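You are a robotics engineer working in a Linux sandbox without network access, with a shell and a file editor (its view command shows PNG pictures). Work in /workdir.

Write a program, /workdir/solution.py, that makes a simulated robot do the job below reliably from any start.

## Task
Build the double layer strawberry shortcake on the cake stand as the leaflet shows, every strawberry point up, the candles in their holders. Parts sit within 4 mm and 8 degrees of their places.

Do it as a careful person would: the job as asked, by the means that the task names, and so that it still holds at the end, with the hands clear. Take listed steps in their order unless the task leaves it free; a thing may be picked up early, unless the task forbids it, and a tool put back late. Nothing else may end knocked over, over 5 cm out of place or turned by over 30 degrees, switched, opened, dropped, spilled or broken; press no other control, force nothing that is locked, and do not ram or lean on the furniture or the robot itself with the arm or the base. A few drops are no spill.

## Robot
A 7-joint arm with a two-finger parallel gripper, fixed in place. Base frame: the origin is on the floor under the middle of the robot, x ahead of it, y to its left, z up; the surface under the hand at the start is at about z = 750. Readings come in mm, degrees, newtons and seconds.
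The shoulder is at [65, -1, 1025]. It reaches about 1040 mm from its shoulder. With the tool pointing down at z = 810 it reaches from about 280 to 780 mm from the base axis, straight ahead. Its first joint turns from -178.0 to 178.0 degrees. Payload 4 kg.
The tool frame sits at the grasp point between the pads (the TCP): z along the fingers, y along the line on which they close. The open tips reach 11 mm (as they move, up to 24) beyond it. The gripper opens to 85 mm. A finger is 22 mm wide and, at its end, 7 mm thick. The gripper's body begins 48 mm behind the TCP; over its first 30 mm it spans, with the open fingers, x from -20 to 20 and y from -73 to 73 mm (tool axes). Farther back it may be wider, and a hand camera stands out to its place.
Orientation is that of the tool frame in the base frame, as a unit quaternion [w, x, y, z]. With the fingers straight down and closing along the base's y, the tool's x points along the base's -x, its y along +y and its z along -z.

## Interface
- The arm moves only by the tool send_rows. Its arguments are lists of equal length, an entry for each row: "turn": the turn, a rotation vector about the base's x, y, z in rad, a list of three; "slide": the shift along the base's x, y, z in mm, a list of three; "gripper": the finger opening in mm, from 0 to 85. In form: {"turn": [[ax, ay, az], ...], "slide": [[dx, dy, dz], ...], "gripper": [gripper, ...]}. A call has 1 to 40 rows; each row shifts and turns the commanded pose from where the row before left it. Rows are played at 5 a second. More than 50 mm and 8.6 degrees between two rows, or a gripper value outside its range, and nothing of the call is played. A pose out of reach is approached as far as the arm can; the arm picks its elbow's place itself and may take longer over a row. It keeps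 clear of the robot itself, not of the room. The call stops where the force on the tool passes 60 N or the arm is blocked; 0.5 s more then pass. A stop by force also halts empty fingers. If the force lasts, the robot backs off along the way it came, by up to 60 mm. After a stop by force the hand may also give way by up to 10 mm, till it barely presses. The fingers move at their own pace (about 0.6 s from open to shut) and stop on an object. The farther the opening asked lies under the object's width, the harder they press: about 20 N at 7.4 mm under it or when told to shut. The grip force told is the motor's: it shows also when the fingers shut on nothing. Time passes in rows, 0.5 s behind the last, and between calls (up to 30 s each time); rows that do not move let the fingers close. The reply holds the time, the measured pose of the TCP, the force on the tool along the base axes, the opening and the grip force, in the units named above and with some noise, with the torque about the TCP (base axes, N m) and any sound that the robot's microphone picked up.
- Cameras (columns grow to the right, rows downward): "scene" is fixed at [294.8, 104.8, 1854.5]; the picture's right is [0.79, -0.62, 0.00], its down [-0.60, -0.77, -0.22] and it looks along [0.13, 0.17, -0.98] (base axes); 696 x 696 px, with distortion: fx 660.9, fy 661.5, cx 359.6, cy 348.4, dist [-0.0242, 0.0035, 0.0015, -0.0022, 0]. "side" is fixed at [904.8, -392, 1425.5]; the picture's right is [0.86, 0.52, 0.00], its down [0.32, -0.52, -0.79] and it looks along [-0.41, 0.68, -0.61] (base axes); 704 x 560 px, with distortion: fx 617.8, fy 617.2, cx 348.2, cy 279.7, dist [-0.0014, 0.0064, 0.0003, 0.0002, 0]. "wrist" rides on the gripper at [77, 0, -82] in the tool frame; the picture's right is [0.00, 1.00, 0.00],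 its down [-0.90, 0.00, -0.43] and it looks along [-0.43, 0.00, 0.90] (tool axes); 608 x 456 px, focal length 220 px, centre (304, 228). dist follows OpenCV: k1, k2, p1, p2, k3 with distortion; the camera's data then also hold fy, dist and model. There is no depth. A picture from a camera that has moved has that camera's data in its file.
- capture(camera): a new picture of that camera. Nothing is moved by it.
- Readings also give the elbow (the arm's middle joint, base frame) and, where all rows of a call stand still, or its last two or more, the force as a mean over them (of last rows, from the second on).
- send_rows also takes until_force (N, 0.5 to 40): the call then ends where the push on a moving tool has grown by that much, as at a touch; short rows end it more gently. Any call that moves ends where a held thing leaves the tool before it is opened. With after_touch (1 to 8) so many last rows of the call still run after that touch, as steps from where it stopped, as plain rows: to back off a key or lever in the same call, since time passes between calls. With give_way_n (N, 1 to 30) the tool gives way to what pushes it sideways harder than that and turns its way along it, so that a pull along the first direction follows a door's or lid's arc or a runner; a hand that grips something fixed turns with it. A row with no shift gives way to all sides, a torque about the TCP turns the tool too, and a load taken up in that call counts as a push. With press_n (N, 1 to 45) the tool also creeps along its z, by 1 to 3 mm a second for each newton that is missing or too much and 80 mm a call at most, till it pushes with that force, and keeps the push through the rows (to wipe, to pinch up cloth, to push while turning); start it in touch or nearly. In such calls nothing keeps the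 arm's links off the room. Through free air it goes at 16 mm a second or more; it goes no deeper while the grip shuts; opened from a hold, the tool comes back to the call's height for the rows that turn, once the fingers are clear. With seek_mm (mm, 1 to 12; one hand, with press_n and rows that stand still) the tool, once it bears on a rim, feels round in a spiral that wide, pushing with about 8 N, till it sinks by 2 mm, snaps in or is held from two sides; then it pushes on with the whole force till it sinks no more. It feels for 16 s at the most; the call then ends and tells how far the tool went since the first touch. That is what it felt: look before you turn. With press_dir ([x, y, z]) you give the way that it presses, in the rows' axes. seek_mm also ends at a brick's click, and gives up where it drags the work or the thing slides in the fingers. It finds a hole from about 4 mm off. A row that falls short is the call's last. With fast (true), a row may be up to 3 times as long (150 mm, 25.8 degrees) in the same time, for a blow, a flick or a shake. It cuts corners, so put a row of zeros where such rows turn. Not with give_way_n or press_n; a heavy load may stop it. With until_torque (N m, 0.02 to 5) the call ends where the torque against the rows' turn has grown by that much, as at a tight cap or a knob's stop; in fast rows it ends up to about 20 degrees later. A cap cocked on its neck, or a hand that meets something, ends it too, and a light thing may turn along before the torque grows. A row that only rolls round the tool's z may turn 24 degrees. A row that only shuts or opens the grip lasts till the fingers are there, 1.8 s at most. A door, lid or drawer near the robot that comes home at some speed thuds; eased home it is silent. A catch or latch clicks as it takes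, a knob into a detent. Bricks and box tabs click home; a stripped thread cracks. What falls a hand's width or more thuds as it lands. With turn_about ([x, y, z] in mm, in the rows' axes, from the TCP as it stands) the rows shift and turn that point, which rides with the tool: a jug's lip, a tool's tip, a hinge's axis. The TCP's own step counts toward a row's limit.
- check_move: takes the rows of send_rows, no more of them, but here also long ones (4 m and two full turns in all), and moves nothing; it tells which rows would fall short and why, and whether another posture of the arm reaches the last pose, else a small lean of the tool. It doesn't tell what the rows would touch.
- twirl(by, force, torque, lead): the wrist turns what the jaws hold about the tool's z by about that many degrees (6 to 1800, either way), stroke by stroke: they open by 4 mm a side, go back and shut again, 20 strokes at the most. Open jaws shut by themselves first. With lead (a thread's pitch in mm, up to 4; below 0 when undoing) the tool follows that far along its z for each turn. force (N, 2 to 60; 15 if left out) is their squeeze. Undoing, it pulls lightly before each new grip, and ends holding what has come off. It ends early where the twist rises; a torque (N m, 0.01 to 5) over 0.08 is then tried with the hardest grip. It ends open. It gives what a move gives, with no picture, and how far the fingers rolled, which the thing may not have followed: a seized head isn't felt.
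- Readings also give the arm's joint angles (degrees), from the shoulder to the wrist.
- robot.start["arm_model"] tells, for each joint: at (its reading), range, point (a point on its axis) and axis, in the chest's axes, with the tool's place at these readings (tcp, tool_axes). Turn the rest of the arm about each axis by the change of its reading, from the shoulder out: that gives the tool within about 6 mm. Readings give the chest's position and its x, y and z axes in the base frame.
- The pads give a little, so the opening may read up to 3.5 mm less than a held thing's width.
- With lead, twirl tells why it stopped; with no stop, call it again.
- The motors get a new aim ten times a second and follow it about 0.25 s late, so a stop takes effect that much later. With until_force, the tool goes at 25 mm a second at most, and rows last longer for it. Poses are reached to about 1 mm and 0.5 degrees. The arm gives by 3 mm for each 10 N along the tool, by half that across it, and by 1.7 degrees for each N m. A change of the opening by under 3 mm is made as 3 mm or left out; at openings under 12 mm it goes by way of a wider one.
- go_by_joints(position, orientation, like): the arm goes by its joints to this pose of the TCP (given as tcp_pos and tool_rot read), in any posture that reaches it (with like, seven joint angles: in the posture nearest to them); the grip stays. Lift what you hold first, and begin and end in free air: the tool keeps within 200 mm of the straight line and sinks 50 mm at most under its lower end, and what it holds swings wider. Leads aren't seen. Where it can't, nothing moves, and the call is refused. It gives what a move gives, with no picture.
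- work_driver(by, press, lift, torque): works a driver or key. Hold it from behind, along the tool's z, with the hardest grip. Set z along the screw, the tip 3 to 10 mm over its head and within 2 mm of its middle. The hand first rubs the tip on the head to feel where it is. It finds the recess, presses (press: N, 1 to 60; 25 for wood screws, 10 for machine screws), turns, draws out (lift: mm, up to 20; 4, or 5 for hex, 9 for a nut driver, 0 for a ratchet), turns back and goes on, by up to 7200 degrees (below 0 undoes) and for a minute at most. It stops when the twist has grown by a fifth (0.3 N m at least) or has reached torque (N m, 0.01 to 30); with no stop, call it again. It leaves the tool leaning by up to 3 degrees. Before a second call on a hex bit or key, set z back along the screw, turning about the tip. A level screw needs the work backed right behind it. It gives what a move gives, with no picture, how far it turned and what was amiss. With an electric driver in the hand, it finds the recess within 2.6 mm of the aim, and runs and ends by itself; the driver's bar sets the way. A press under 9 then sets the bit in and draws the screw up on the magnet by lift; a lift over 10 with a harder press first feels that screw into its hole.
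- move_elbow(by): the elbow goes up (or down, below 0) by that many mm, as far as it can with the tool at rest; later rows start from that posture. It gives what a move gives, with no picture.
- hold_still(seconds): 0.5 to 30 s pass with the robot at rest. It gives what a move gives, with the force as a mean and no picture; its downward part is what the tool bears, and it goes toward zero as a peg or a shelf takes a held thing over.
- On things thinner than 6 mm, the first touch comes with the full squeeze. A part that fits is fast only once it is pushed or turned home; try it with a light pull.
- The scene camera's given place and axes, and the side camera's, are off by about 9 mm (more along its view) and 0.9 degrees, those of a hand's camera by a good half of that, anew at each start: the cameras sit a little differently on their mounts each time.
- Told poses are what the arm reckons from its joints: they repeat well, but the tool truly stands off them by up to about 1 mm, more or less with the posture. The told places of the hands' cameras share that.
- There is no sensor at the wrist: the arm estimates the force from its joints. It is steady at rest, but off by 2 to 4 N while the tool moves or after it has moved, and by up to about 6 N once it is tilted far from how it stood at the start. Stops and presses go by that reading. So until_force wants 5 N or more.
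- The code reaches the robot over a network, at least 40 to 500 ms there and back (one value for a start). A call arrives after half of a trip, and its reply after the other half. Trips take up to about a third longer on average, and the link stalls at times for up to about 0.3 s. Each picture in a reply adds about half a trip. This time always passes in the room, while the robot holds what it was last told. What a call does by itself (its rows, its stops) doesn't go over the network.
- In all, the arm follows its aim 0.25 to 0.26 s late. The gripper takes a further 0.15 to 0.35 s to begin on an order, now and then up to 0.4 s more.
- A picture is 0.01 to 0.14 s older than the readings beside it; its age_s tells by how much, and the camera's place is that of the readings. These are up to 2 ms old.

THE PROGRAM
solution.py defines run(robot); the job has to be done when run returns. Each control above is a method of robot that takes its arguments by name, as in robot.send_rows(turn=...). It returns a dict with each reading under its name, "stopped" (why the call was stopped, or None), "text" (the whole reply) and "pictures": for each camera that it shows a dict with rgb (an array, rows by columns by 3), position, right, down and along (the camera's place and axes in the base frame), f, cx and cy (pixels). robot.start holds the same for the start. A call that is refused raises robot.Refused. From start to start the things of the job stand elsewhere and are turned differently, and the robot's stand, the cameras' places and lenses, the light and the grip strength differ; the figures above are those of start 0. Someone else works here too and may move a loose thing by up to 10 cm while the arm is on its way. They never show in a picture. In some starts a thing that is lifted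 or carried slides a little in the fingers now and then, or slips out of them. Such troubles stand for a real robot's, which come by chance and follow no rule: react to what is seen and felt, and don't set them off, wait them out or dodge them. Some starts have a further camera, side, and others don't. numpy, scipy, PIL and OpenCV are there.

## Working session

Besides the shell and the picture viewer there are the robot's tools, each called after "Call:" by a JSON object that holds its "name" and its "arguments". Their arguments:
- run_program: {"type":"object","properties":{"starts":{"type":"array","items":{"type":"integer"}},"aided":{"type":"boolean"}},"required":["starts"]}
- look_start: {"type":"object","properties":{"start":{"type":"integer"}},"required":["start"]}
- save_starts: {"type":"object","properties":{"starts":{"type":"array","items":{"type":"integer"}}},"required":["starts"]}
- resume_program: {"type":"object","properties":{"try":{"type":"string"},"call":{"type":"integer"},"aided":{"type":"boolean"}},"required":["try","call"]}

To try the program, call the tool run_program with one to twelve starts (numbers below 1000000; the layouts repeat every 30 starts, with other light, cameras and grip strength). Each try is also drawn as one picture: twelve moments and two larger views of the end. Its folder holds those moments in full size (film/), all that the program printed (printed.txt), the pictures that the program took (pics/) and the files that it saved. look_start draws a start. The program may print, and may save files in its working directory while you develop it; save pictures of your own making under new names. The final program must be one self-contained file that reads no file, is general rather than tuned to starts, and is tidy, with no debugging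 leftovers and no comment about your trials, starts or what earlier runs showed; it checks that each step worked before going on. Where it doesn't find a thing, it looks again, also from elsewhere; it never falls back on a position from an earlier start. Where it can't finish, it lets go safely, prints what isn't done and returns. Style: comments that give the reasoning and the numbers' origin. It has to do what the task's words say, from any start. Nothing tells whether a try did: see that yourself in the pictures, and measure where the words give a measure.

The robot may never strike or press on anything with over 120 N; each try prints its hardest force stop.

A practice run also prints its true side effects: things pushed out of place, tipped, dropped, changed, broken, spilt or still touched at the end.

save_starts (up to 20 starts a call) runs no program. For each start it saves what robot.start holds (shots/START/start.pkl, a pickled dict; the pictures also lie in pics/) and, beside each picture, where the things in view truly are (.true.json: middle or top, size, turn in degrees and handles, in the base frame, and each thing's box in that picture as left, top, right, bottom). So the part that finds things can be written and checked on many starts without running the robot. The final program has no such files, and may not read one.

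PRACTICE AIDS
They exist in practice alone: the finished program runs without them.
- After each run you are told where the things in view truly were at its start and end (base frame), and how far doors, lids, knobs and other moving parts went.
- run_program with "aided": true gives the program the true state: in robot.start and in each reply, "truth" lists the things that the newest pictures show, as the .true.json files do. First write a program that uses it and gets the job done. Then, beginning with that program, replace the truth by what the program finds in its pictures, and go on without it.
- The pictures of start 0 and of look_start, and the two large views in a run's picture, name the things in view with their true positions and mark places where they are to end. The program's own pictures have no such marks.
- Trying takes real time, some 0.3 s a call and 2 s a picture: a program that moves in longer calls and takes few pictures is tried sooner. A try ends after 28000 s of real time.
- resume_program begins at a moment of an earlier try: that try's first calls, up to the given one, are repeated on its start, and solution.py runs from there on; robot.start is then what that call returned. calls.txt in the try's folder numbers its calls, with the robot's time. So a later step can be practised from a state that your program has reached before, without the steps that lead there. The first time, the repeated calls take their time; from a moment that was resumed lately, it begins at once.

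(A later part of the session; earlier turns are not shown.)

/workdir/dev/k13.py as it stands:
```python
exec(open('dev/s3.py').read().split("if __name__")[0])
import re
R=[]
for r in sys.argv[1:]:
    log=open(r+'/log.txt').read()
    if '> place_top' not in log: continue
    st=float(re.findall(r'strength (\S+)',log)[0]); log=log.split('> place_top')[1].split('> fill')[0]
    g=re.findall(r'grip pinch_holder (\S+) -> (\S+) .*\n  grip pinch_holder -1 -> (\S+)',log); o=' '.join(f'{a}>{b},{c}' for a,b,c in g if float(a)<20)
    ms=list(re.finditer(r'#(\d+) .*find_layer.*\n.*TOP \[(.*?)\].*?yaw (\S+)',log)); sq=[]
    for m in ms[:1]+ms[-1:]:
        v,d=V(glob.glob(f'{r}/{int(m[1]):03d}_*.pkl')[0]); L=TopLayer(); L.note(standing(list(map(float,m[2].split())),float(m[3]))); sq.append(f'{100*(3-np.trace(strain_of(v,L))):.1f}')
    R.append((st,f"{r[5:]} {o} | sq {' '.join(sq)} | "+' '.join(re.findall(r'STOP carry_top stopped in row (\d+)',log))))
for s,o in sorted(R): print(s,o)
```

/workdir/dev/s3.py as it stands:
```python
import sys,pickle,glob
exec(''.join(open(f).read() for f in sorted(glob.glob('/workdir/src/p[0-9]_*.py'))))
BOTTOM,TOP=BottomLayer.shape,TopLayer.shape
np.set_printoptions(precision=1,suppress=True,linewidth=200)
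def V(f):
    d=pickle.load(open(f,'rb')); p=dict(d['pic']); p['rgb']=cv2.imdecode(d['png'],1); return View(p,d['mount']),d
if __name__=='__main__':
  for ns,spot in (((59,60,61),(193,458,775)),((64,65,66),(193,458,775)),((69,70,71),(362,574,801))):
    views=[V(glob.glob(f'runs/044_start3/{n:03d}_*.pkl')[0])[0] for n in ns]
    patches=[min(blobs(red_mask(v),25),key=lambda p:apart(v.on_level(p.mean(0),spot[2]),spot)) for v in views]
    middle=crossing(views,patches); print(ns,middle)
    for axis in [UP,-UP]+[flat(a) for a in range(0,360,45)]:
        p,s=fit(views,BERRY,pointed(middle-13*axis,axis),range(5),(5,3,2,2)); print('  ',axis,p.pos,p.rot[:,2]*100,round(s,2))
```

Call:
{"name": "run_program", "arguments": {"starts": [79,91,100,43,30,40,121,123,125,129,133,136], "aided": true}}

```text
start 79: the program ran to its end; ended at 823 s after 422 calls; force stops 0; side effects: none; picture: runs/073_start79/film.png
truly, at the start (base frame, mm): cake stand middle [547.0, 365.0, 777.0], turned -45.0 degrees; bottom sponge layer middle [363.0, 584.0, 825.0], turned -35.0 degrees; top sponge layer middle [767.0, 181.0, 816.0], turned -35.0 degrees; hulled strawberry middle [298.0, 349.0, 777.0], turned -45.0 degrees; hulled strawberry middle [319.0, 421.0, 777.0], turned 2.0 degrees; hulled strawberry middle [244.0, 397.0, 777.0], turned 49.0 degrees; hulled strawberry middle [268.0, 471.0, 777.0], turned 96.0 degrees; hulled strawberry middle [197.0, 451.0, 777.0], turned 143.0 degrees; hulled strawberry middle [212.0, 518.0, 777.0], turned -170.0 degrees; hulled strawberry middle [148.0, 504.0, 777.0], turned -123.0 degrees; hulled strawberry middle [530.0, 114.0, 777.0], turned -76.0 degrees; hulled strawberry middle [600.0, 133.0, 777.0], turned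 -29.0 degrees; hulled strawberry middle [585.0, 67.0, 777.0], turned 18.0 degrees; hulled strawberry middle [650.0, 81.0, 777.0], turned 65.0 degrees; hulled strawberry middle [633.0, 14.0, 777.0], turned 112.0 degrees; hulled strawberry middle [705.0, 34.0, 777.0], turned 159.0 degrees
truly, at the end (base frame, mm): cake stand middle [547.0, 365.0, 777.0], turned -45.0 degrees; bottom sponge layer middle [547.0, 365.0, 821.0], turned -45.0 degrees; top sponge layer middle [547.0, 364.0, 883.0], turned -45.0 degrees; hulled strawberry middle [548.0, 289.0, 840.0], turned -68.0 degrees; hulled strawberry middle [494.0, 311.0, 840.0], turned -19.0 degrees; hulled strawberry middle [472.0, 365.0, 840.0], turned 28.0 degrees; hulled strawberry middle [494.0, 419.0, 840.0], turned 76.0 degrees; hulled strawberry middle [548.0, 441.0, 840.0], turned 115.0 degrees; hulled strawberry middle [602.0, 418.0, 840.0], turned 157.0 degrees; hulled strawberry middle [623.0, 364.0, 840.0], turned -166.0 degrees; hulled strawberry middle [601.0, 311.0, 840.0], turned -61.0 degrees; hulled strawberry middle [497.0, 415.0, 911.0], turned 0.0 degrees; hulled strawberry middle [616.0, 383.0, 911.0], turned 44.0 degrees; hulled strawberry middle [529.0, 295.0, 911.0], turned 88.0 degrees; hulled strawberry middle [566.0, 434.0, 911.0], turned 148.0 degrees; hulled strawberry middle [478.0, 345.0, 911.0], turned -168.0 degrees
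The cake is built.

start 91: the program ran to its end; ended at 739 s after 413 calls; force stops 0; side effects: none; picture: runs/073_start91/film.png
truly, at the start (base frame, mm): cake stand middle [544.0, 365.0, 777.0], turned -45.0 degrees; bottom sponge layer middle [361.0, 585.0, 825.0], turned -35.0 degrees; top sponge layer middle [763.0, 181.0, 816.0], turned -35.0 degrees; hulled strawberry middle [295.0, 349.0, 777.0], turned -45.0 degrees; hulled strawberry middle [316.0, 421.0, 777.0], turned 2.0 degrees; hulled strawberry middle [241.0, 397.0, 777.0], turned 49.0 degrees; hulled strawberry middle [265.0, 472.0, 777.0], turned 96.0 degrees; hulled strawberry middle [194.0, 452.0, 777.0], turned 143.0 degrees; hulled strawberry middle [210.0, 519.0, 777.0], turned -170.0 degrees; hulled strawberry middle [145.0, 505.0, 777.0], turned -123.0 degrees; hulled strawberry middle [526.0, 114.0, 777.0], turned -76.0 degrees; hulled strawberry middle [596.0, 133.0, 777.0], turned -29.0 degrees; hulled strawberry middle [581.0, 67.0, 777.0], turned 18.0 degrees; hulled strawberry middle [646.0, 81.0, 777.0], turned 65.0 degrees; hulled strawberry middle [630.0, 14.0, 777.0], turned 112.0 degrees; hulled strawberry middle [701.0, 34.0, 777.0], turned 159.0 degrees
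truly, at the end (base frame, mm): cake stand middle [544.0, 365.0, 777.0], turned -45.0 degrees; bottom sponge layer middle [544.0, 364.0, 821.0], turned -45.0 degrees; top sponge layer middle [545.0, 365.0, 883.0], turned -45.0 degrees; hulled strawberry middle [544.0, 289.0, 840.0], turned -67.0 degrees; hulled strawberry middle [490.0, 311.0, 840.0], turned -20.0 degrees; hulled strawberry middle [468.0, 365.0, 840.0], turned 28.0 degrees; hulled strawberry middle [491.0, 419.0, 840.0], turned 76.0 degrees; hulled strawberry middle [545.0, 442.0, 840.0], turned 115.0 degrees; hulled strawberry middle [598.0, 417.0, 840.0], turned 156.0 degrees; hulled strawberry middle [620.0, 365.0, 840.0], turned -166.0 degrees; hulled strawberry middle [598.0, 311.0, 840.0], turned -60.0 degrees; hulled strawberry middle [494.0, 415.0, 911.0], turned 0.0 degrees; hulled strawberry middle [614.0, 384.0, 911.0], turned 42.0 degrees; hulled strawberry middle [525.0, 296.0, 911.0], turned 89.0 degrees; hulled strawberry middle [563.0, 434.0, 911.0], turned 150.0 degrees; hulled strawberry middle [475.0, 347.0, 911.0], turned -167.0 degrees
The cake is built.

start 100: the program ran to its end; ended at 908 s after 498 calls; force stops 0; side effects: none; picture: runs/073_start100/film.png
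truly, at the start (base frame, mm): cake stand middle [556.0, 353.0, 777.0], turned -45.0 degrees; bottom sponge layer middle [372.0, 572.0, 825.0], turned -35.0 degrees; top sponge layer middle [775.0, 170.0, 816.0], turned -35.0 degrees; hulled strawberry middle [306.0, 337.0, 777.0], turned -45.0 degrees; hulled strawberry middle [327.0, 409.0, 777.0], turned 2.0 degrees; hulled strawberry middle [252.0, 385.0, 777.0], turned 49.0 degrees; hulled strawberry middle [276.0, 459.0, 777.0], turned 96.0 degrees; hulled strawberry middle [205.0, 439.0, 777.0], turned 143.0 degrees; hulled strawberry middle [221.0, 506.0, 777.0], turned -170.0 degrees; hulled strawberry middle [156.0, 492.0, 777.0], turned -123.0 degrees; hulled strawberry middle [539.0, 103.0, 777.0], turned -76.0 degrees; hulled strawberry middle [609.0, 122.0, 777.0], turned -29.0 degrees; hulled strawberry middle [594.0, 56.0, 777.0], turned 18.0 degrees; hulled strawberry middle [659.0, 70.0, 777.0], turned 65.0 degrees; hulled strawberry middle [643.0, 3.0, 777.0], turned 112.0 degrees; hulled strawberry middle [714.0, 23.0, 777.0], turned 159.0 degrees
truly, at the end (base frame, mm): cake stand middle [556.0, 353.0, 777.0], turned -45.0 degrees; bottom sponge layer middle [556.0, 353.0, 821.0], turned -45.0 degrees; top sponge layer middle [556.0, 354.0, 883.0], turned -45.0 degrees; hulled strawberry middle [556.0, 277.0, 840.0], turned -67.0 degrees; hulled strawberry middle [502.0, 299.0, 840.0], turned -19.0 degrees; hulled strawberry middle [480.0, 354.0, 840.0], turned 29.0 degrees; hulled strawberry middle [502.0, 407.0, 840.0], turned 77.0 degrees; hulled strawberry middle [556.0, 430.0, 840.0], turned 116.0 degrees; hulled strawberry middle [610.0, 407.0, 840.0], turned 157.0 degrees; hulled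 strawberry middle [632.0, 353.0, 840.0], turned -166.0 degrees; hulled strawberry middle [609.0, 300.0, 840.0], turned -60.0 degrees; hulled strawberry middle [507.0, 403.0, 911.0], turned 2.0 degrees; hulled strawberry middle [625.0, 373.0, 911.0], turned 43.0 degrees; hulled strawberry middle [536.0, 285.0, 911.0], turned 90.0 degrees; hulled strawberry middle [575.0, 422.0, 911.0], turned 150.0 degrees; hulled strawberry middle [487.0, 334.0, 911.0], turned -168.0 degrees
The cake is built.

start 43: the program ran to its end; ended at 951 s after 476 calls; force stops 0; side effects: none; picture: runs/073_start43/film.png
truly, at the start (base frame, mm): cake stand middle [547.0, 365.0, 777.0], turned -45.0 degrees; bottom sponge layer middle [363.0, 584.0, 825.0], turned -35.0 degrees; top sponge layer middle [767.0, 181.0, 816.0], turned -35.0 degrees; hulled strawberry middle [298.0, 349.0, 777.0], turned -45.0 degrees; hulled strawberry middle [319.0, 421.0, 777.0], turned 2.0 degrees; hulled strawberry middle [244.0, 397.0, 777.0], turned 49.0 degrees; hulled strawberry middle [268.0, 471.0, 777.0], turned 96.0 degrees; hulled strawberry middle [197.0, 451.0, 777.0], turned 143.0 degrees; hulled strawberry middle [212.0, 518.0, 777.0], turned -170.0 degrees; hulled strawberry middle [148.0, 504.0, 777.0], turned -123.0 degrees; hulled strawberry middle [530.0, 114.0, 777.0], turned -76.0 degrees; hulled strawberry middle [600.0, 133.0, 777.0], turned -29.0 degrees; hulled strawberry middle [585.0, 67.0, 777.0], turned 18.0 degrees; hulled strawberry middle [650.0, 81.0, 777.0], turned 65.0 degrees; hulled strawberry middle [633.0, 14.0, 777.0], turned 112.0 degrees; hulled strawberry middle [705.0, 34.0, 777.0], turned 159.0 degrees
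truly, at the end (base frame, mm): cake stand middle [548.0, 365.0, 777.0], turned -45.0 degrees; bottom sponge layer middle [548.0, 365.0, 821.0], turned -44.0 degrees; top sponge layer middle [548.0, 364.0, 883.0], turned -45.0 degrees; hulled strawberry middle [549.0, 290.0, 840.0], turned -67.0 degrees; hulled strawberry middle [494.0, 311.0, 840.0], turned -18.0 degrees; hulled strawberry middle [473.0, 365.0, 840.0], turned 28.0 degrees; hulled strawberry middle [495.0, 418.0, 840.0], turned 76.0 degrees; hulled strawberry middle [548.0, 440.0, 840.0], turned 115.0 degrees; hulled strawberry middle [602.0, 418.0, 840.0], turned 157.0 degrees; hulled strawberry middle [624.0, 365.0, 840.0], turned -166.0 degrees; hulled strawberry middle [603.0, 311.0, 840.0], turned -60.0 degrees; hulled strawberry middle [499.0, 413.0, 911.0], turned 1.0 degrees; hulled strawberry middle [617.0, 384.0, 911.0], turned 44.0 degrees; hulled strawberry middle [529.0, 296.0, 912.0], turned 89.0 degrees; hulled strawberry middle [568.0, 433.0, 911.0], turned 150.0 degrees; hulled strawberry middle [480.0, 345.0, 911.0], turned -166.0 degrees
The cake is built.

start 30: the program ran to its end; ended at 811 s after 437 calls; force stops 0; side effects: none; picture: runs/073_start30/film.png
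truly, at the start (base frame, mm): cake stand middle [547.0, 365.0, 777.0], turned -45.0 degrees; bottom sponge layer middle [363.0, 584.0, 825.0], turned -35.0 degrees; top sponge layer middle [767.0, 181.0, 816.0], turned -35.0 degrees; hulled strawberry middle [298.0, 349.0, 777.0], turned -45.0 degrees; hulled strawberry middle [319.0, 421.0, 777.0], turned 2.0 degrees; hulled strawberry middle [244.0, 397.0, 777.0], turned 49.0 degrees; hulled strawberry middle [268.0, 471.0, 777.0], turned 96.0 degrees; hulled strawberry middle [197.0, 451.0, 777.0], turned 143.0 degrees; hulled strawberry middle [212.0, 518.0, 777.0], turned -170.0 degrees; hulled strawberry middle [148.0, 504.0, 777.0], turned -123.0 degrees; hulled strawberry middle [530.0, 114.0, 777.0], turned -76.0 degrees; hulled strawberry middle [600.0, 133.0, 777.0], turned -29.0 degrees; hulled strawberry middle [585.0, 67.0, 777.0], turned 18.0 degrees; hulled strawberry middle [650.0, 81.0, 777.0], turned 65.0 degrees; hulled strawberry middle [633.0, 14.0, 777.0], turned 112.0 degrees; hulled strawberry middle [705.0, 34.0, 777.0], turned 159.0 degrees
truly, at the end (base frame, mm): cake stand middle [547.0, 365.0, 777.0], turned -45.0 degrees; bottom sponge layer middle [548.0, 366.0, 821.0], turned -45.0 degrees; top sponge layer middle [548.0, 365.0, 883.0], turned -44.0 degrees; hulled strawberry middle [548.0, 291.0, 840.0], turned -68.0 degrees; hulled strawberry middle [494.0, 313.0, 840.0], turned -18.0 degrees; hulled strawberry middle [472.0, 367.0, 840.0], turned 28.0 degrees; hulled strawberry middle [495.0, 420.0, 840.0], turned 75.0 degrees; hulled strawberry middle [549.0, 442.0, 840.0], turned 115.0 degrees; hulled strawberry middle [601.0, 420.0, 840.0], turned 157.0 degrees;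 hulled strawberry middle [623.0, 367.0, 840.0], turned -165.0 degrees; hulled strawberry middle [601.0, 312.0, 840.0], turned -60.0 degrees; hulled strawberry middle [497.0, 415.0, 911.0], turned 1.0 degrees; hulled strawberry middle [616.0, 385.0, 911.0], turned 44.0 degrees; hulled strawberry middle [530.0, 296.0, 911.0], turned 89.0 degrees; hulled strawberry middle [566.0, 434.0, 911.0], turned 150.0 degrees; hulled strawberry middle [478.0, 346.0, 911.0], turned -167.0 degrees
The cake is built.

start 40: the program ran to its end; ended at 875 s after 419 calls; force stops 0; side effects: none; picture: runs/073_start40/film.png
truly, at the start (base frame, mm): cake stand middle [556.0, 353.0, 777.0], turned -45.0 degrees; bottom sponge layer middle [372.0, 572.0, 825.0], turned -35.0 degrees; top sponge layer middle [775.0, 170.0, 816.0], turned -35.0 degrees; hulled strawberry middle [306.0, 337.0, 777.0], turned -45.0 degrees; hulled strawberry middle [327.0, 409.0, 777.0], turned 2.0 degrees; hulled strawberry middle [252.0, 385.0, 777.0], turned 49.0 degrees; hulled strawberry middle [276.0, 459.0, 777.0], turned 96.0 degrees; hulled strawberry middle [205.0, 439.0, 777.0], turned 143.0 degrees; hulled strawberry middle [221.0, 506.0, 777.0], turned -170.0 degrees; hulled strawberry middle [156.0, 492.0, 777.0], turned -123.0 degrees; hulled strawberry middle [539.0, 103.0, 777.0], turned -76.0 degrees; hulled strawberry middle [609.0, 122.0, 777.0], turned -29.0 degrees; hulled strawberry middle [594.0, 56.0, 777.0], turned 18.0 degrees; hulled strawberry middle [659.0, 70.0, 777.0], turned 65.0 degrees; hulled strawberry middle [643.0, 3.0, 777.0], turned 112.0 degrees; hulled strawberry middle [714.0, 23.0, 777.0], turned 159.0 degrees
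truly, at the end (base frame, mm): cake stand middle [556.0, 353.0, 777.0], turned -45.0 degrees; bottom sponge layer middle [556.0, 354.0, 821.0], turned -45.0 degrees; top sponge layer middle [556.0, 354.0, 883.0], turned -45.0 degrees; hulled strawberry middle [557.0, 278.0, 840.0], turned -66.0 degrees; hulled strawberry middle [503.0, 300.0, 840.0], turned -19.0 degrees; hulled strawberry middle [479.0, 355.0, 840.0], turned 29.0 degrees; hulled strawberry middle [502.0, 408.0, 840.0], turned 77.0 degrees; hulled strawberry middle [556.0, 430.0, 840.0], turned 115.0 degrees; hulled strawberry middle [609.0, 407.0, 840.0], turned 157.0 degrees; hulled strawberry middle [632.0, 354.0, 840.0], turned -166.0 degrees; hulled strawberry middle [610.0, 301.0, 840.0], turned -60.0 degrees; hulled strawberry middle [505.0, 404.0, 911.0], turned 0.0 degrees; hulled strawberry middle [625.0, 373.0, 911.0], turned 44.0 degrees; hulled strawberry middle [538.0, 284.0, 911.0], turned 88.0 degrees; hulled strawberry middle [575.0, 423.0, 911.0], turned 150.0 degrees; hulled strawberry middle [487.0, 335.0, 911.0], turned -168.0 degrees
The cake is built.

start 121: the program ran to its end; ended at 900 s after 425 calls; force stops 0; side effects: none; picture: runs/073_start121/film.png
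truly, at the start (base frame, mm): cake stand middle [544.0, 365.0, 777.0], turned -45.0 degrees; bottom sponge layer middle [361.0, 585.0, 825.0], turned -35.0 degrees; top sponge layer middle [763.0, 181.0, 816.0], turned -35.0 degrees; hulled strawberry middle [295.0, 349.0, 777.0], turned -45.0 degrees; hulled strawberry middle [316.0, 421.0, 777.0], turned 2.0 degrees; hulled strawberry middle [241.0, 397.0, 777.0], turned 49.0 degrees; hulled strawberry middle [265.0, 472.0, 777.0], turned 96.0 degrees; hulled strawberry middle [194.0, 452.0, 777.0], turned 143.0 degrees; hulled strawberry middle [210.0, 519.0, 777.0], turned -170.0 degrees; hulled strawberry middle [145.0, 505.0, 777.0], turned -123.0 degrees; hulled strawberry middle [526.0, 114.0, 777.0], turned -76.0 degrees; hulled strawberry middle [596.0, 133.0, 777.0], turned -29.0 degrees; hulled strawberry middle [581.0, 67.0, 777.0], turned 18.0 degrees; hulled strawberry middle [646.0, 81.0, 777.0], turned 65.0 degrees; hulled strawberry middle [630.0, 14.0, 777.0], turned 112.0 degrees; hulled strawberry middle [701.0, 34.0, 777.0], turned 159.0 degrees
truly, at the end (base frame, mm): cake stand middle [544.0, 365.0, 777.0], turned -45.0 degrees; bottom sponge layer middle [544.0, 365.0, 821.0], turned -45.0 degrees; top sponge layer middle [544.0, 366.0, 883.0], turned -45.0 degrees; hulled strawberry middle [544.0, 288.0, 840.0], turned -67.0 degrees; hulled strawberry middle [490.0, 311.0, 840.0], turned -19.0 degrees; hulled strawberry middle [468.0, 365.0, 840.0], turned 28.0 degrees; hulled strawberry middle [490.0, 419.0, 840.0], turned 76.0 degrees; hulled strawberry middle [544.0, 441.0, 840.0], turned 116.0 degrees; hulled strawberry middle [597.0, 418.0, 840.0], turned 157.0 degrees;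 hulled strawberry middle [620.0, 366.0, 840.0], turned -166.0 degrees; hulled strawberry middle [597.0, 312.0, 840.0], turned -61.0 degrees; hulled strawberry middle [494.0, 416.0, 911.0], turned 123.0 degrees; hulled strawberry middle [613.0, 385.0, 911.0], turned 44.0 degrees; hulled strawberry middle [525.0, 297.0, 911.0], turned 88.0 degrees; hulled strawberry middle [563.0, 435.0, 911.0], turned 150.0 degrees; hulled strawberry middle [475.0, 347.0, 911.0], turned -168.0 degrees
The cake is built.

start 123: the program ran to its end; ended at 810 s after 414 calls; force stops 0; side effects: none; picture: runs/073_start123/film.png
truly, at the start (base frame, mm): cake stand middle [547.0, 365.0, 777.0], turned -45.0 degrees; bottom sponge layer middle [363.0, 584.0, 825.0], turned -35.0 degrees; top sponge layer middle [767.0, 181.0, 816.0], turned -35.0 degrees; hulled strawberry middle [298.0, 349.0, 777.0], turned -45.0 degrees; hulled strawberry middle [319.0, 421.0, 777.0], turned 2.0 degrees; hulled strawberry middle [244.0, 397.0, 777.0], turned 49.0 degrees; hulled strawberry middle [268.0, 471.0, 777.0], turned 96.0 degrees; hulled strawberry middle [197.0, 451.0, 777.0], turned 143.0 degrees; hulled strawberry middle [212.0, 518.0, 777.0], turned -170.0 degrees; hulled strawberry middle [148.0, 504.0, 777.0], turned -123.0 degrees; hulled strawberry middle [530.0, 114.0, 777.0], turned -76.0 degrees; hulled strawberry middle [600.0, 133.0, 777.0], turned -29.0 degrees; hulled strawberry middle [585.0, 67.0, 777.0], turned 18.0 degrees; hulled strawberry middle [650.0, 81.0, 777.0], turned 65.0 degrees; hulled strawberry middle [633.0, 14.0, 777.0], turned 112.0 degrees; hulled strawberry middle [705.0, 34.0, 777.0], turned 159.0 degrees
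truly, at the end (base frame, mm): cake stand middle [547.0, 365.0, 777.0], turned -45.0 degrees; bottom sponge layer middle [548.0, 364.0, 821.0], turned -45.0 degrees; top sponge layer middle [548.0, 365.0, 883.0], turned -45.0 degrees; hulled strawberry middle [548.0, 288.0, 840.0], turned -67.0 degrees; hulled strawberry middle [495.0, 312.0, 840.0], turned -19.0 degrees; hulled strawberry middle [473.0, 365.0, 840.0], turned 29.0 degrees; hulled strawberry middle [494.0, 419.0, 840.0], turned 76.0 degrees; hulled strawberry middle [549.0, 441.0, 840.0], turned 115.0 degrees; hulled strawberry middle [602.0, 418.0, 840.0], turned 157.0 degrees; hulled strawberry middle [623.0, 364.0, 840.0], turned -165.0 degrees; hulled strawberry middle [601.0, 310.0, 840.0], turned -61.0 degrees; hulled strawberry middle [497.0, 416.0, 911.0], turned -1.0 degrees; hulled strawberry middle [617.0, 383.0, 911.0], turned 42.0 degrees; hulled strawberry middle [530.0, 295.0, 911.0], turned 88.0 degrees; hulled strawberry middle [567.0, 434.0, 911.0], turned 149.0 degrees; hulled strawberry middle [478.0, 346.0, 911.0], turned -168.0 degrees
The cake is built.

start 125: the program ran to its end; ended at 847 s after 418 calls; force stops 0; side effects: none; picture: runs/073_start125/film.png
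truly, at the start (base frame, mm): cake stand middle [539.0, 379.0, 777.0], turned -45.0 degrees; bottom sponge layer middle [355.0, 598.0, 825.0], turned -35.0 degrees; top sponge layer middle [758.0, 195.0, 816.0], turned -35.0 degrees; hulled strawberry middle [289.0, 363.0, 777.0], turned -45.0 degrees; hulled strawberry middle [311.0, 435.0, 777.0], turned 2.0 degrees; hulled strawberry middle [236.0, 411.0, 777.0], turned 49.0 degrees; hulled strawberry middle [259.0, 485.0, 777.0], turned 96.0 degrees; hulled strawberry middle [188.0, 465.0, 777.0], turned 143.0 degrees; hulled strawberry middle [204.0, 532.0, 777.0], turned -170.0 degrees; hulled strawberry middle [139.0, 518.0, 777.0], turned -123.0 degrees; hulled strawberry middle [521.0, 128.0, 777.0], turned -76.0 degrees; hulled strawberry middle [591.0, 147.0, 777.0], turned -29.0 degrees; hulled strawberry middle [576.0, 81.0, 777.0], turned 18.0 degrees; hulled strawberry middle [641.0, 95.0, 777.0], turned 65.0 degrees; hulled strawberry middle [625.0, 28.0, 777.0], turned 112.0 degrees; hulled strawberry middle [696.0, 48.0, 777.0], turned 159.0 degrees
truly, at the end (base frame, mm): cake stand middle [539.0, 379.0, 777.0], turned -45.0 degrees; bottom sponge layer middle [540.0, 379.0, 821.0], turned -45.0 degrees; top sponge layer middle [539.0, 380.0, 883.0], turned -45.0 degrees; hulled strawberry middle [540.0, 303.0, 840.0], turned -68.0 degrees; hulled strawberry middle [485.0, 325.0, 840.0], turned -19.0 degrees; hulled strawberry middle [464.0, 380.0, 840.0], turned 27.0 degrees; hulled strawberry middle [486.0, 433.0, 840.0], turned 76.0 degrees; hulled strawberry middle [540.0, 454.0, 840.0], turned 114.0 degrees; hulled strawberry middle [593.0, 433.0, 840.0], turned 156.0 degrees;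 hulled strawberry middle [615.0, 380.0, 840.0], turned -166.0 degrees; hulled strawberry middle [593.0, 326.0, 840.0], turned -59.0 degrees; hulled strawberry middle [489.0, 430.0, 911.0], turned -1.0 degrees; hulled strawberry middle [608.0, 398.0, 911.0], turned 43.0 degrees; hulled strawberry middle [520.0, 310.0, 911.0], turned 90.0 degrees; hulled strawberry middle [558.0, 449.0, 911.0], turned 149.0 degrees; hulled strawberry middle [469.0, 362.0, 911.0], turned -167.0 degrees
The cake is built.

start 129: the program ran to its end; ended at 818 s after 435 calls; force stops 0; side effects: none; picture: runs/073_start129/film.png
truly, at the start (base frame, mm): cake stand middle [534.0, 375.0, 777.0], turned -45.0 degrees; bottom sponge layer middle [350.0, 594.0, 825.0], turned -35.0 degrees; top sponge layer middle [754.0, 192.0, 816.0], turned -35.0 degrees; hulled strawberry middle [285.0, 359.0, 777.0], turned -45.0 degrees; hulled strawberry middle [306.0, 431.0, 777.0], turned 2.0 degrees; hulled strawberry middle [231.0, 407.0, 777.0], turned 49.0 degrees; hulled strawberry middle [254.0, 481.0, 777.0], turned 96.0 degrees; hulled strawberry middle [183.0, 461.0, 777.0], turned 143.0 degrees; hulled strawberry middle [199.0, 528.0, 777.0], turned -170.0 degrees; hulled strawberry middle [135.0, 514.0, 777.0], turned -123.0 degrees; hulled strawberry middle [517.0, 125.0, 777.0], turned -76.0 degrees; hulled strawberry middle [587.0, 144.0, 777.0], turned -29.0 degrees; hulled strawberry middle [572.0, 78.0, 777.0], turned 18.0 degrees; hulled strawberry middle [637.0, 92.0, 777.0], turned 65.0 degrees; hulled strawberry middle [620.0, 24.0, 777.0], turned 112.0 degrees; hulled strawberry middle [692.0, 45.0, 777.0], turned 159.0 degrees
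truly, at the end (base frame, mm): cake stand middle [534.0, 375.0, 777.0], turned -45.0 degrees; bottom sponge layer middle [534.0, 376.0, 821.0], turned -45.0 degrees; top sponge layer middle [534.0, 376.0, 883.0], turned -45.0 degrees; hulled strawberry middle [535.0, 300.0, 840.0], turned -68.0 degrees; hulled strawberry middle [482.0, 322.0, 840.0], turned -18.0 degrees; hulled strawberry middle [458.0, 376.0, 840.0], turned 29.0 degrees; hulled strawberry middle [481.0, 430.0, 840.0], turned 76.0 degrees; hulled strawberry middle [535.0, 452.0, 840.0], turned 114.0 degrees; hulled strawberry middle [588.0, 429.0, 840.0], turned 137.0 degrees; hulled strawberry middle [610.0, 376.0, 840.0], turned -166.0 degrees; hulled strawberry middle [588.0, 322.0, 840.0], turned -60.0 degrees; hulled strawberry middle [484.0, 426.0, 911.0], turned 0.0 degrees; hulled strawberry middle [604.0, 394.0, 911.0], turned 43.0 degrees; hulled strawberry middle [516.0, 307.0, 911.0], turned 88.0 degrees; hulled strawberry middle [553.0, 446.0, 911.0], turned 150.0 degrees; hulled strawberry middle [465.0, 358.0, 911.0], turned -167.0 degrees
The cake is built.

start 133: the program ran to its end; ended at 755 s after 412 calls; force stops 0; side effects: none; picture: runs/073_start133/film.png
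truly, at the start (base frame, mm): cake stand middle [547.0, 365.0, 777.0], turned -45.0 degrees; bottom sponge layer middle [363.0, 584.0, 825.0], turned -35.0 degrees; top sponge layer middle [767.0, 181.0, 816.0], turned -35.0 degrees; hulled strawberry middle [298.0, 349.0, 777.0], turned -45.0 degrees; hulled strawberry middle [319.0, 421.0, 777.0], turned 2.0 degrees; hulled strawberry middle [244.0, 397.0, 777.0], turned 49.0 degrees; hulled strawberry middle [268.0, 471.0, 777.0], turned 96.0 degrees; hulled strawberry middle [197.0, 451.0, 777.0], turned 143.0 degrees; hulled strawberry middle [212.0, 518.0, 777.0], turned -170.0 degrees; hulled strawberry middle [148.0, 504.0, 777.0], turned -123.0 degrees; hulled strawberry middle [530.0, 114.0, 777.0], turned -76.0 degrees; hulled strawberry middle [600.0, 133.0, 777.0], turned -29.0 degrees; hulled strawberry middle [585.0, 67.0, 777.0], turned 18.0 degrees; hulled strawberry middle [650.0, 81.0, 777.0], turned 65.0 degrees; hulled strawberry middle [633.0, 14.0, 777.0], turned 112.0 degrees; hulled strawberry middle [705.0, 34.0, 777.0], turned 159.0 degrees
truly, at the end (base frame, mm): cake stand middle [481.0, 380.0, 777.0], turned -46.0 degrees; bottom sponge layer middle [481.0, 380.0, 821.0], turned -45.0 degrees; top sponge layer middle [482.0, 380.0, 883.0], turned -45.0 degrees; hulled strawberry middle [483.0, 303.0, 840.0], turned -62.0 degrees; hulled strawberry middle [429.0, 326.0, 840.0], turned -13.0 degrees; hulled strawberry middle [406.0, 379.0, 840.0], turned 35.0 degrees; hulled strawberry middle [429.0, 433.0, 840.0], turned 81.0 degrees; hulled strawberry middle [481.0, 456.0, 840.0], turned 124.0 degrees; hulled strawberry middle [536.0, 433.0, 840.0], turned 160.0 degrees;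 hulled strawberry middle [558.0, 381.0, 840.0], turned -163.0 degrees; hulled strawberry middle [536.0, 326.0, 840.0], turned -57.0 degrees; hulled strawberry middle [433.0, 429.0, 911.0], turned 0.0 degrees; hulled strawberry middle [550.0, 400.0, 911.0], turned 47.0 degrees; hulled strawberry middle [462.0, 312.0, 911.0], turned 89.0 degrees; hulled strawberry middle [501.0, 449.0, 911.0], turned 150.0 degrees; hulled strawberry middle [413.0, 361.0, 911.0], turned -161.0 degrees
The cake is built.

start 136: the program ran to its end; ended at 805 s after 425 calls; force stops 0; side effects: none; picture: runs/073_start136/film.png
truly, at the start (base frame, mm): cake stand middle [547.0, 365.0, 777.0], turned -45.0 degrees; bottom sponge layer middle [363.0, 584.0, 825.0], turned -35.0 degrees; top sponge layer middle [767.0, 181.0, 816.0], turned -35.0 degrees; hulled strawberry middle [298.0, 349.0, 777.0], turned -45.0 degrees; hulled strawberry middle [319.0, 421.0, 777.0], turned 2.0 degrees; hulled strawberry middle [244.0, 397.0, 777.0], turned 49.0 degrees; hulled strawberry middle [268.0, 471.0, 777.0], turned 96.0 degrees; hulled strawberry middle [196.0, 451.0, 777.0], turned 143.0 degrees; hulled strawberry middle [212.0, 518.0, 777.0], turned -170.0 degrees; hulled strawberry middle [148.0, 504.0, 777.0], turned -123.0 degrees; hulled strawberry middle [530.0, 114.0, 777.0], turned -76.0 degrees; hulled strawberry middle [600.0, 133.0, 777.0], turned -29.0 degrees; hulled strawberry middle [585.0, 67.0, 777.0], turned 18.0 degrees; hulled strawberry middle [650.0, 81.0, 777.0], turned 65.0 degrees; hulled strawberry middle [633.0, 14.0, 777.0], turned 112.0 degrees; hulled strawberry middle [705.0, 34.0, 777.0], turned 159.0 degrees
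truly, at the end (base frame, mm): cake stand middle [547.0, 365.0, 777.0], turned -45.0 degrees; bottom sponge layer middle [548.0, 365.0, 821.0], turned -45.0 degrees; top sponge layer middle [548.0, 364.0, 883.0], turned -45.0 degrees; hulled strawberry middle [548.0, 288.0, 840.0], turned -68.0 degrees; hulled strawberry middle [494.0, 310.0, 840.0], turned -19.0 degrees; hulled strawberry middle [471.0, 365.0, 840.0], turned 28.0 degrees; hulled strawberry middle [494.0, 418.0, 840.0], turned 75.0 degrees; hulled strawberry middle [548.0, 440.0, 840.0], turned 115.0 degrees; hulled strawberry middle [602.0, 417.0, 840.0], turned 157.0 degrees; hulled strawberry middle [623.0, 365.0, 840.0], turned -166.0 degrees; hulled strawberry middle [601.0, 311.0, 840.0], turned -60.0 degrees; hulled strawberry middle [497.0, 414.0, 911.0], turned 0.0 degrees; hulled strawberry middle [617.0, 383.0, 911.0], turned 42.0 degrees; hulled strawberry middle [530.0, 294.0, 911.0], turned 103.0 degrees; hulled strawberry middle [566.0, 433.0, 911.0], turned 149.0 degrees; hulled strawberry middle [478.0, 345.0, 911.0], turned -168.0 degrees
The cake is built.
```

```bash
cd /workdir && python dev/score.py runs/073_* 2>&1 | cut -c1-200; python dev/k13.py runs/073_* | cut -c1-150; for r in runs/073_*; do echo $r $(grep -c "> nudge" $r/log.txt); grep -h "RAISE\|STOP" $r/log.txt | grep -v "feel_height" | cut -c1-150; grep -A3 "grip carry_top 26" $r/log.txt | grep -m1 "fit find_layer" | cut -c1-150; done
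```

```text
073_start100 bot (array([0., 0.]), 0.0) top (array([0., 1.]), 0.0, 0) str ['0'] nudges 6 raise 1 stop 1
    before 1.0 1.0 0.8 1.0 0.4 1.0 0.4 1.0 | after 1.0 0.0 0.4 1.0 0.4 1.0 0.4 0.0 | upper - 1.5 0.7 2.1 0.7 2.1
073_start121 bot (array([0., 0.]), 0.0) top (array([0., 1.]), 0.0, 0) str ['0'] nudges 6 raise 1 stop 1
    before 1.0 1.4 1.0 0.0 0.4 0.0 0.4 1.0 | after 1.0 1.0 1.0 0.0 0.4 0.0 0.4 1.0 | upper - 1.5 0.6 0.9 0.8 1.6
073_start123 bot (array([ 1., -1.]), 0.0) top (array([1., 0.]), 0.0, 0) str ['0'] nudges 5 raise 0 stop 1
    before 1.3 1.0 1.5 2.0 0.4 1.0 0.8 1.0 | after 1.3 1.0 1.5 2.0 0.8 2.0 1.9 1.4 | upper - 0.8 1.5 0.9 0.7 1.7
073_start125 bot (array([1., 0.]), 0.0) top (array([0., 1.]), 0.0, 0) str ['0'] nudges 4 raise 0 stop 2
    before 1.0 1.0 0.4 1.4 0.8 1.4 1.3 1.0 | after 0.8 1.0 0.4 1.4 0.8 1.4 0.4 1.0 | upper - 0.7 0.6 0.9 1.7 0.7
073_start129 bot (array([0., 1.]), 0.0) top (array([0., 1.]), 0.0, 0) str ['0'] nudges 4 raise 1 stop 1
    before 1.0 1.0 0.4 1.4 1.3 1.0 0.8 1.4 | after 0.8 1.0 0.4 1.4 1.5 1.0 1.9 1.4 | upper - 0.6 1.5 0.9 1.7 1.7
073_start133 bot (array([0., 0.]), 1.0) top (array([1., 0.]), 1.0, 0) str ['0'] nudges 1 raise 0 stop 2
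    before 2.3 2.5 0.4 1.3 1.7 2.5 2.1 3.5 | after 2.3 2.5 0.4 1.3 1.8 2.5 2.9 3.5 | upper - 2.7 0.3 3.4 2.4 1.5/1
073_start136 bot (array([1., 0.]), 0.0) top (array([ 1., -1.]), 0.0, 0) str ['0'] nudges 3 raise 1 stop 1
    before 0.4 0.0 2.1 1.0 1.0 1.0 1.3 1.4 | after 0.4 0.0 2.1 1.4 1.0 0.0 1.5 1.4 | upper - 0.8 1.6 2.1 1.5 2.2
073_start30 bot (array([1., 1.]), 0.0) top (array([1., 0.]), 1.0, 0) str ['0'] nudges 7 raise 0 stop 2
    before 0.4 0.0 0.4 1.0 0.8 1.0 0.8 0.0 | after 0.8 2.0 1.3 2.2 2.1 2.2 1.9 2.2 | upper - 1.5 0.7 1.3 0.7 1.7
073_start40 bot (array([0., 1.]), 0.0) top (array([0., 1.]), 0.0, 0) str ['0'] nudges 4 raise 0 stop 2
    before 1.8 1.0 0.8 1.4 0.4 1.4 0.4 1.4 | after 1.8 1.0 0.8 1.0 1.3 2.2 1.0 1.4 | upper - 1.5 0.6 0.1 0.8 0.8
073_start43 bot (array([0., 0.]), 1.0) top (array([ 0., -1.]), 0.0, 0) str ['0'] nudges 4 raise 1 stop 3
    before 0.4 0.0 0.8 1.0 1.0 1.4 0.4 1.0 | after 1.3 0.0 0.8 1.0 1.0 1.0 0.4 1.4 | upper - 0.7 2.1 3.5 2.1 0.7/3
073_start79 bot (array([0., 0.]), 0.0) top (array([ 0., -1.]), 0.0, 0) str ['0'] nudges 4 raise 0 stop 1
    before 0.4 1.0 1.5 1.0 0.8 1.0 0.8 1.0 | after 0.4 1.0 1.5 1.0 0.8 1.0 0.8 1.0 | upper - 0.8 0.7 1.3 1.5 0.8
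073_start91 bot (array([ 0., -1.]), 0.0) top (array([1., 0.]), 0.0, 0) str ['0'] nudges 4 raise 0 stop 1
    before 0.8 1.4 1.9 1.0 1.0 1.0 0.4 0.0 | after 0.4 0.0 1.8 1.4 0.8 0.0 0.4 0.0 | upper - 0.6 0.7 1.3 0.8 0.7
0.0 073_start100 10.0>14.5/13.8,12.8/9.2 | sq 2.9 2.9 | 
0.0 073_start121 9.8>14.3/13.4,12.9/9.8 | sq 1.1 1.0 | 
0.0 073_start123 11.5>14.4/13.2,13.2/8.1 | sq 0.0 0.0 | 
0.0 073_start125 11.5>14.4/19.5,13.0/6.4 | sq 0.0 0.0 | 
0.0 073_start129 11.4>13.7/17.4,12.4/9.1 | sq 0.5 0.4 | 
0.0 073_start133 9.9>14.8/12.6,13.2/9.7 | sq 3.2 3.1 | 
0.0 073_start136 10.8>14.4/14.1,13.3/8.1 | sq 0.0 0.0 | 
0.0 073_start30 11.5>14.5/17.9,12.9/9.2 | sq 0.9 1.1 | 15
0.0 073_start40 11.5>14.4/17.6,12.5/10.2 | sq 0.8 0.6 | 14
0.0 073_start43 11.5>14.4/15.0,12.9/9.3 | sq 3.4 3.6 | 17 4
0.0 073_start79 10.9>14.5/11.9,13.1/8.1 | sq 0.0 0.0 | 
0.0 073_start91 11.3>13.6/17.0,12.2/9.1 | sq 0.9 1.0 | 
runs/073_start100 6
  RAISE place_berry Dropped('the berry is not in the fingers')
    fit find_layer TOP [553.5 351.  894.9] moved [-0.7  1.1  0. ] yaw -42.7 tilt 0.0 share 0.53 | vs truth [-0.5 -0.  -0.1] tilt 0 yaw -43.0
runs/073_start121 6
  RAISE place_berry Dropped('the berry is no longer where it was')
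    fit find_layer TOP [543.3 364.5 894.6] moved [ 0.2 -0.4  0. ] yaw -43.3 tilt 0.0 share 0.66 | vs truth [-0.7  0.5 -0.4] tilt 0 yaw -43.0
runs/073_start123 5
    fit find_layer TOP [546.5 359.4 895.7] moved [1.  0.4 0. ] yaw -40.6 tilt 0.0 share 0.79 | vs truth [ 0.5 -0.6  0.7] tilt 0 yaw -41.0
runs/073_start125 4
  STOP draw_bottom stopped in row 17: the held thing left the tool; the command [497.6, 399.1, 861.5] 19.4 7.4
    fit find_layer TOP [536.7 377.  894.6] moved [-1.2  0.8  0. ] yaw -42.7 tilt 0.0 share 0.79 | vs truth [-0.3 -0.  -0.4] tilt 0 yaw -43.0
runs/073_start129 4
  RAISE place_berry Dropped('the berry is no longer where it was')
    fit find_layer TOP [533.4 375.5 895.2] moved [-0.5 -1.5  0. ] yaw -42.8 tilt 0.0 share 0.73 | vs truth [-0.6  0.5  0.2] tilt 0 yaw -43.0
runs/073_start133 1
  STOP feel_candle stopped in row 33: the force on the tool changed by as much  [364.3, 584.2, 847.6] 8.0 19.7
    fit find_layer TOP [481.5 378.7 894.9] moved [ 0.1 -0.9  0. ] yaw -44.0 tilt 0.0 share 0.47 | vs truth [ 0.5 -0.3 -0.1] tilt 0 yaw -44.0
runs/073_start136 3
  RAISE place_berry Dropped('the berry is no longer where it was')
    fit find_layer TOP [546.9 362.7 894.4] moved [-0.2 -0.3  0. ] yaw -44.6 tilt 0.0 share 0.78 | vs truth [-0.1 -1.3 -0.6] tilt 0 yaw -45.0
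runs/073_start30 7
  STOP carry_top stopped in row 15: the held thing left the tool; the command [506.2, 319.8, 998.1] 11.6 0.2
    fit find_layer TOP [497.9 342.2 895. ] moved [0.  0.5 0. ] yaw -15.3 tilt 0.0 share 0.29 | vs truth [-52.1  20.2   3. ] tilt 0 yaw -30.0
runs/073_start40 4
  STOP carry_top stopped in row 14: the held thing left the tool; the command [538.5, 289.3, 1003.6] 12.5 7.1
    fit find_layer TOP [553.2 348.  894.7] moved [0.3 0.3 0. ] yaw -40.0 tilt 0.0 share 0.74 | vs truth [-0.8 -0.  -0.3] tilt 0 yaw -40.0
runs/073_start43 4
  STOP carry_top stopped in row 17: the held thing left the tool; the command [506.3, 323.2, 981.5] 13.3 5.9
  STOP carry_top stopped in row 4: the held thing left the tool; the commande [531.1, 348.8, 967.8] 10.3 0.1
  RAISE place_berry Dropped('the berry is not in the fingers')
    fit find_layer TOP [530.4 352.5 894.8] moved [ 0.7 -1.7  0. ] yaw -45.8 tilt 0.0 share 0.46 | vs truth [-0.6 -0.5  0.8] tilt 0 yaw -46.0
runs/073_start79 4
    fit find_layer TOP [547.7 360.1 895. ] moved [-0.5 -1.2  0. ] yaw -41.9 tilt 0.0 share 0.76 | vs truth [ 0.7 -0.9  0. ] tilt 0 yaw -42.0
runs/073_start91 4
    fit find_layer TOP [542.2 362.3 894.8] moved [-1.6  0.6  0. ] yaw -43.3 tilt 0.0 share 0.70 | vs truth [-0.8  0.3 -0.2] tilt 0 yaw -43.0
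```

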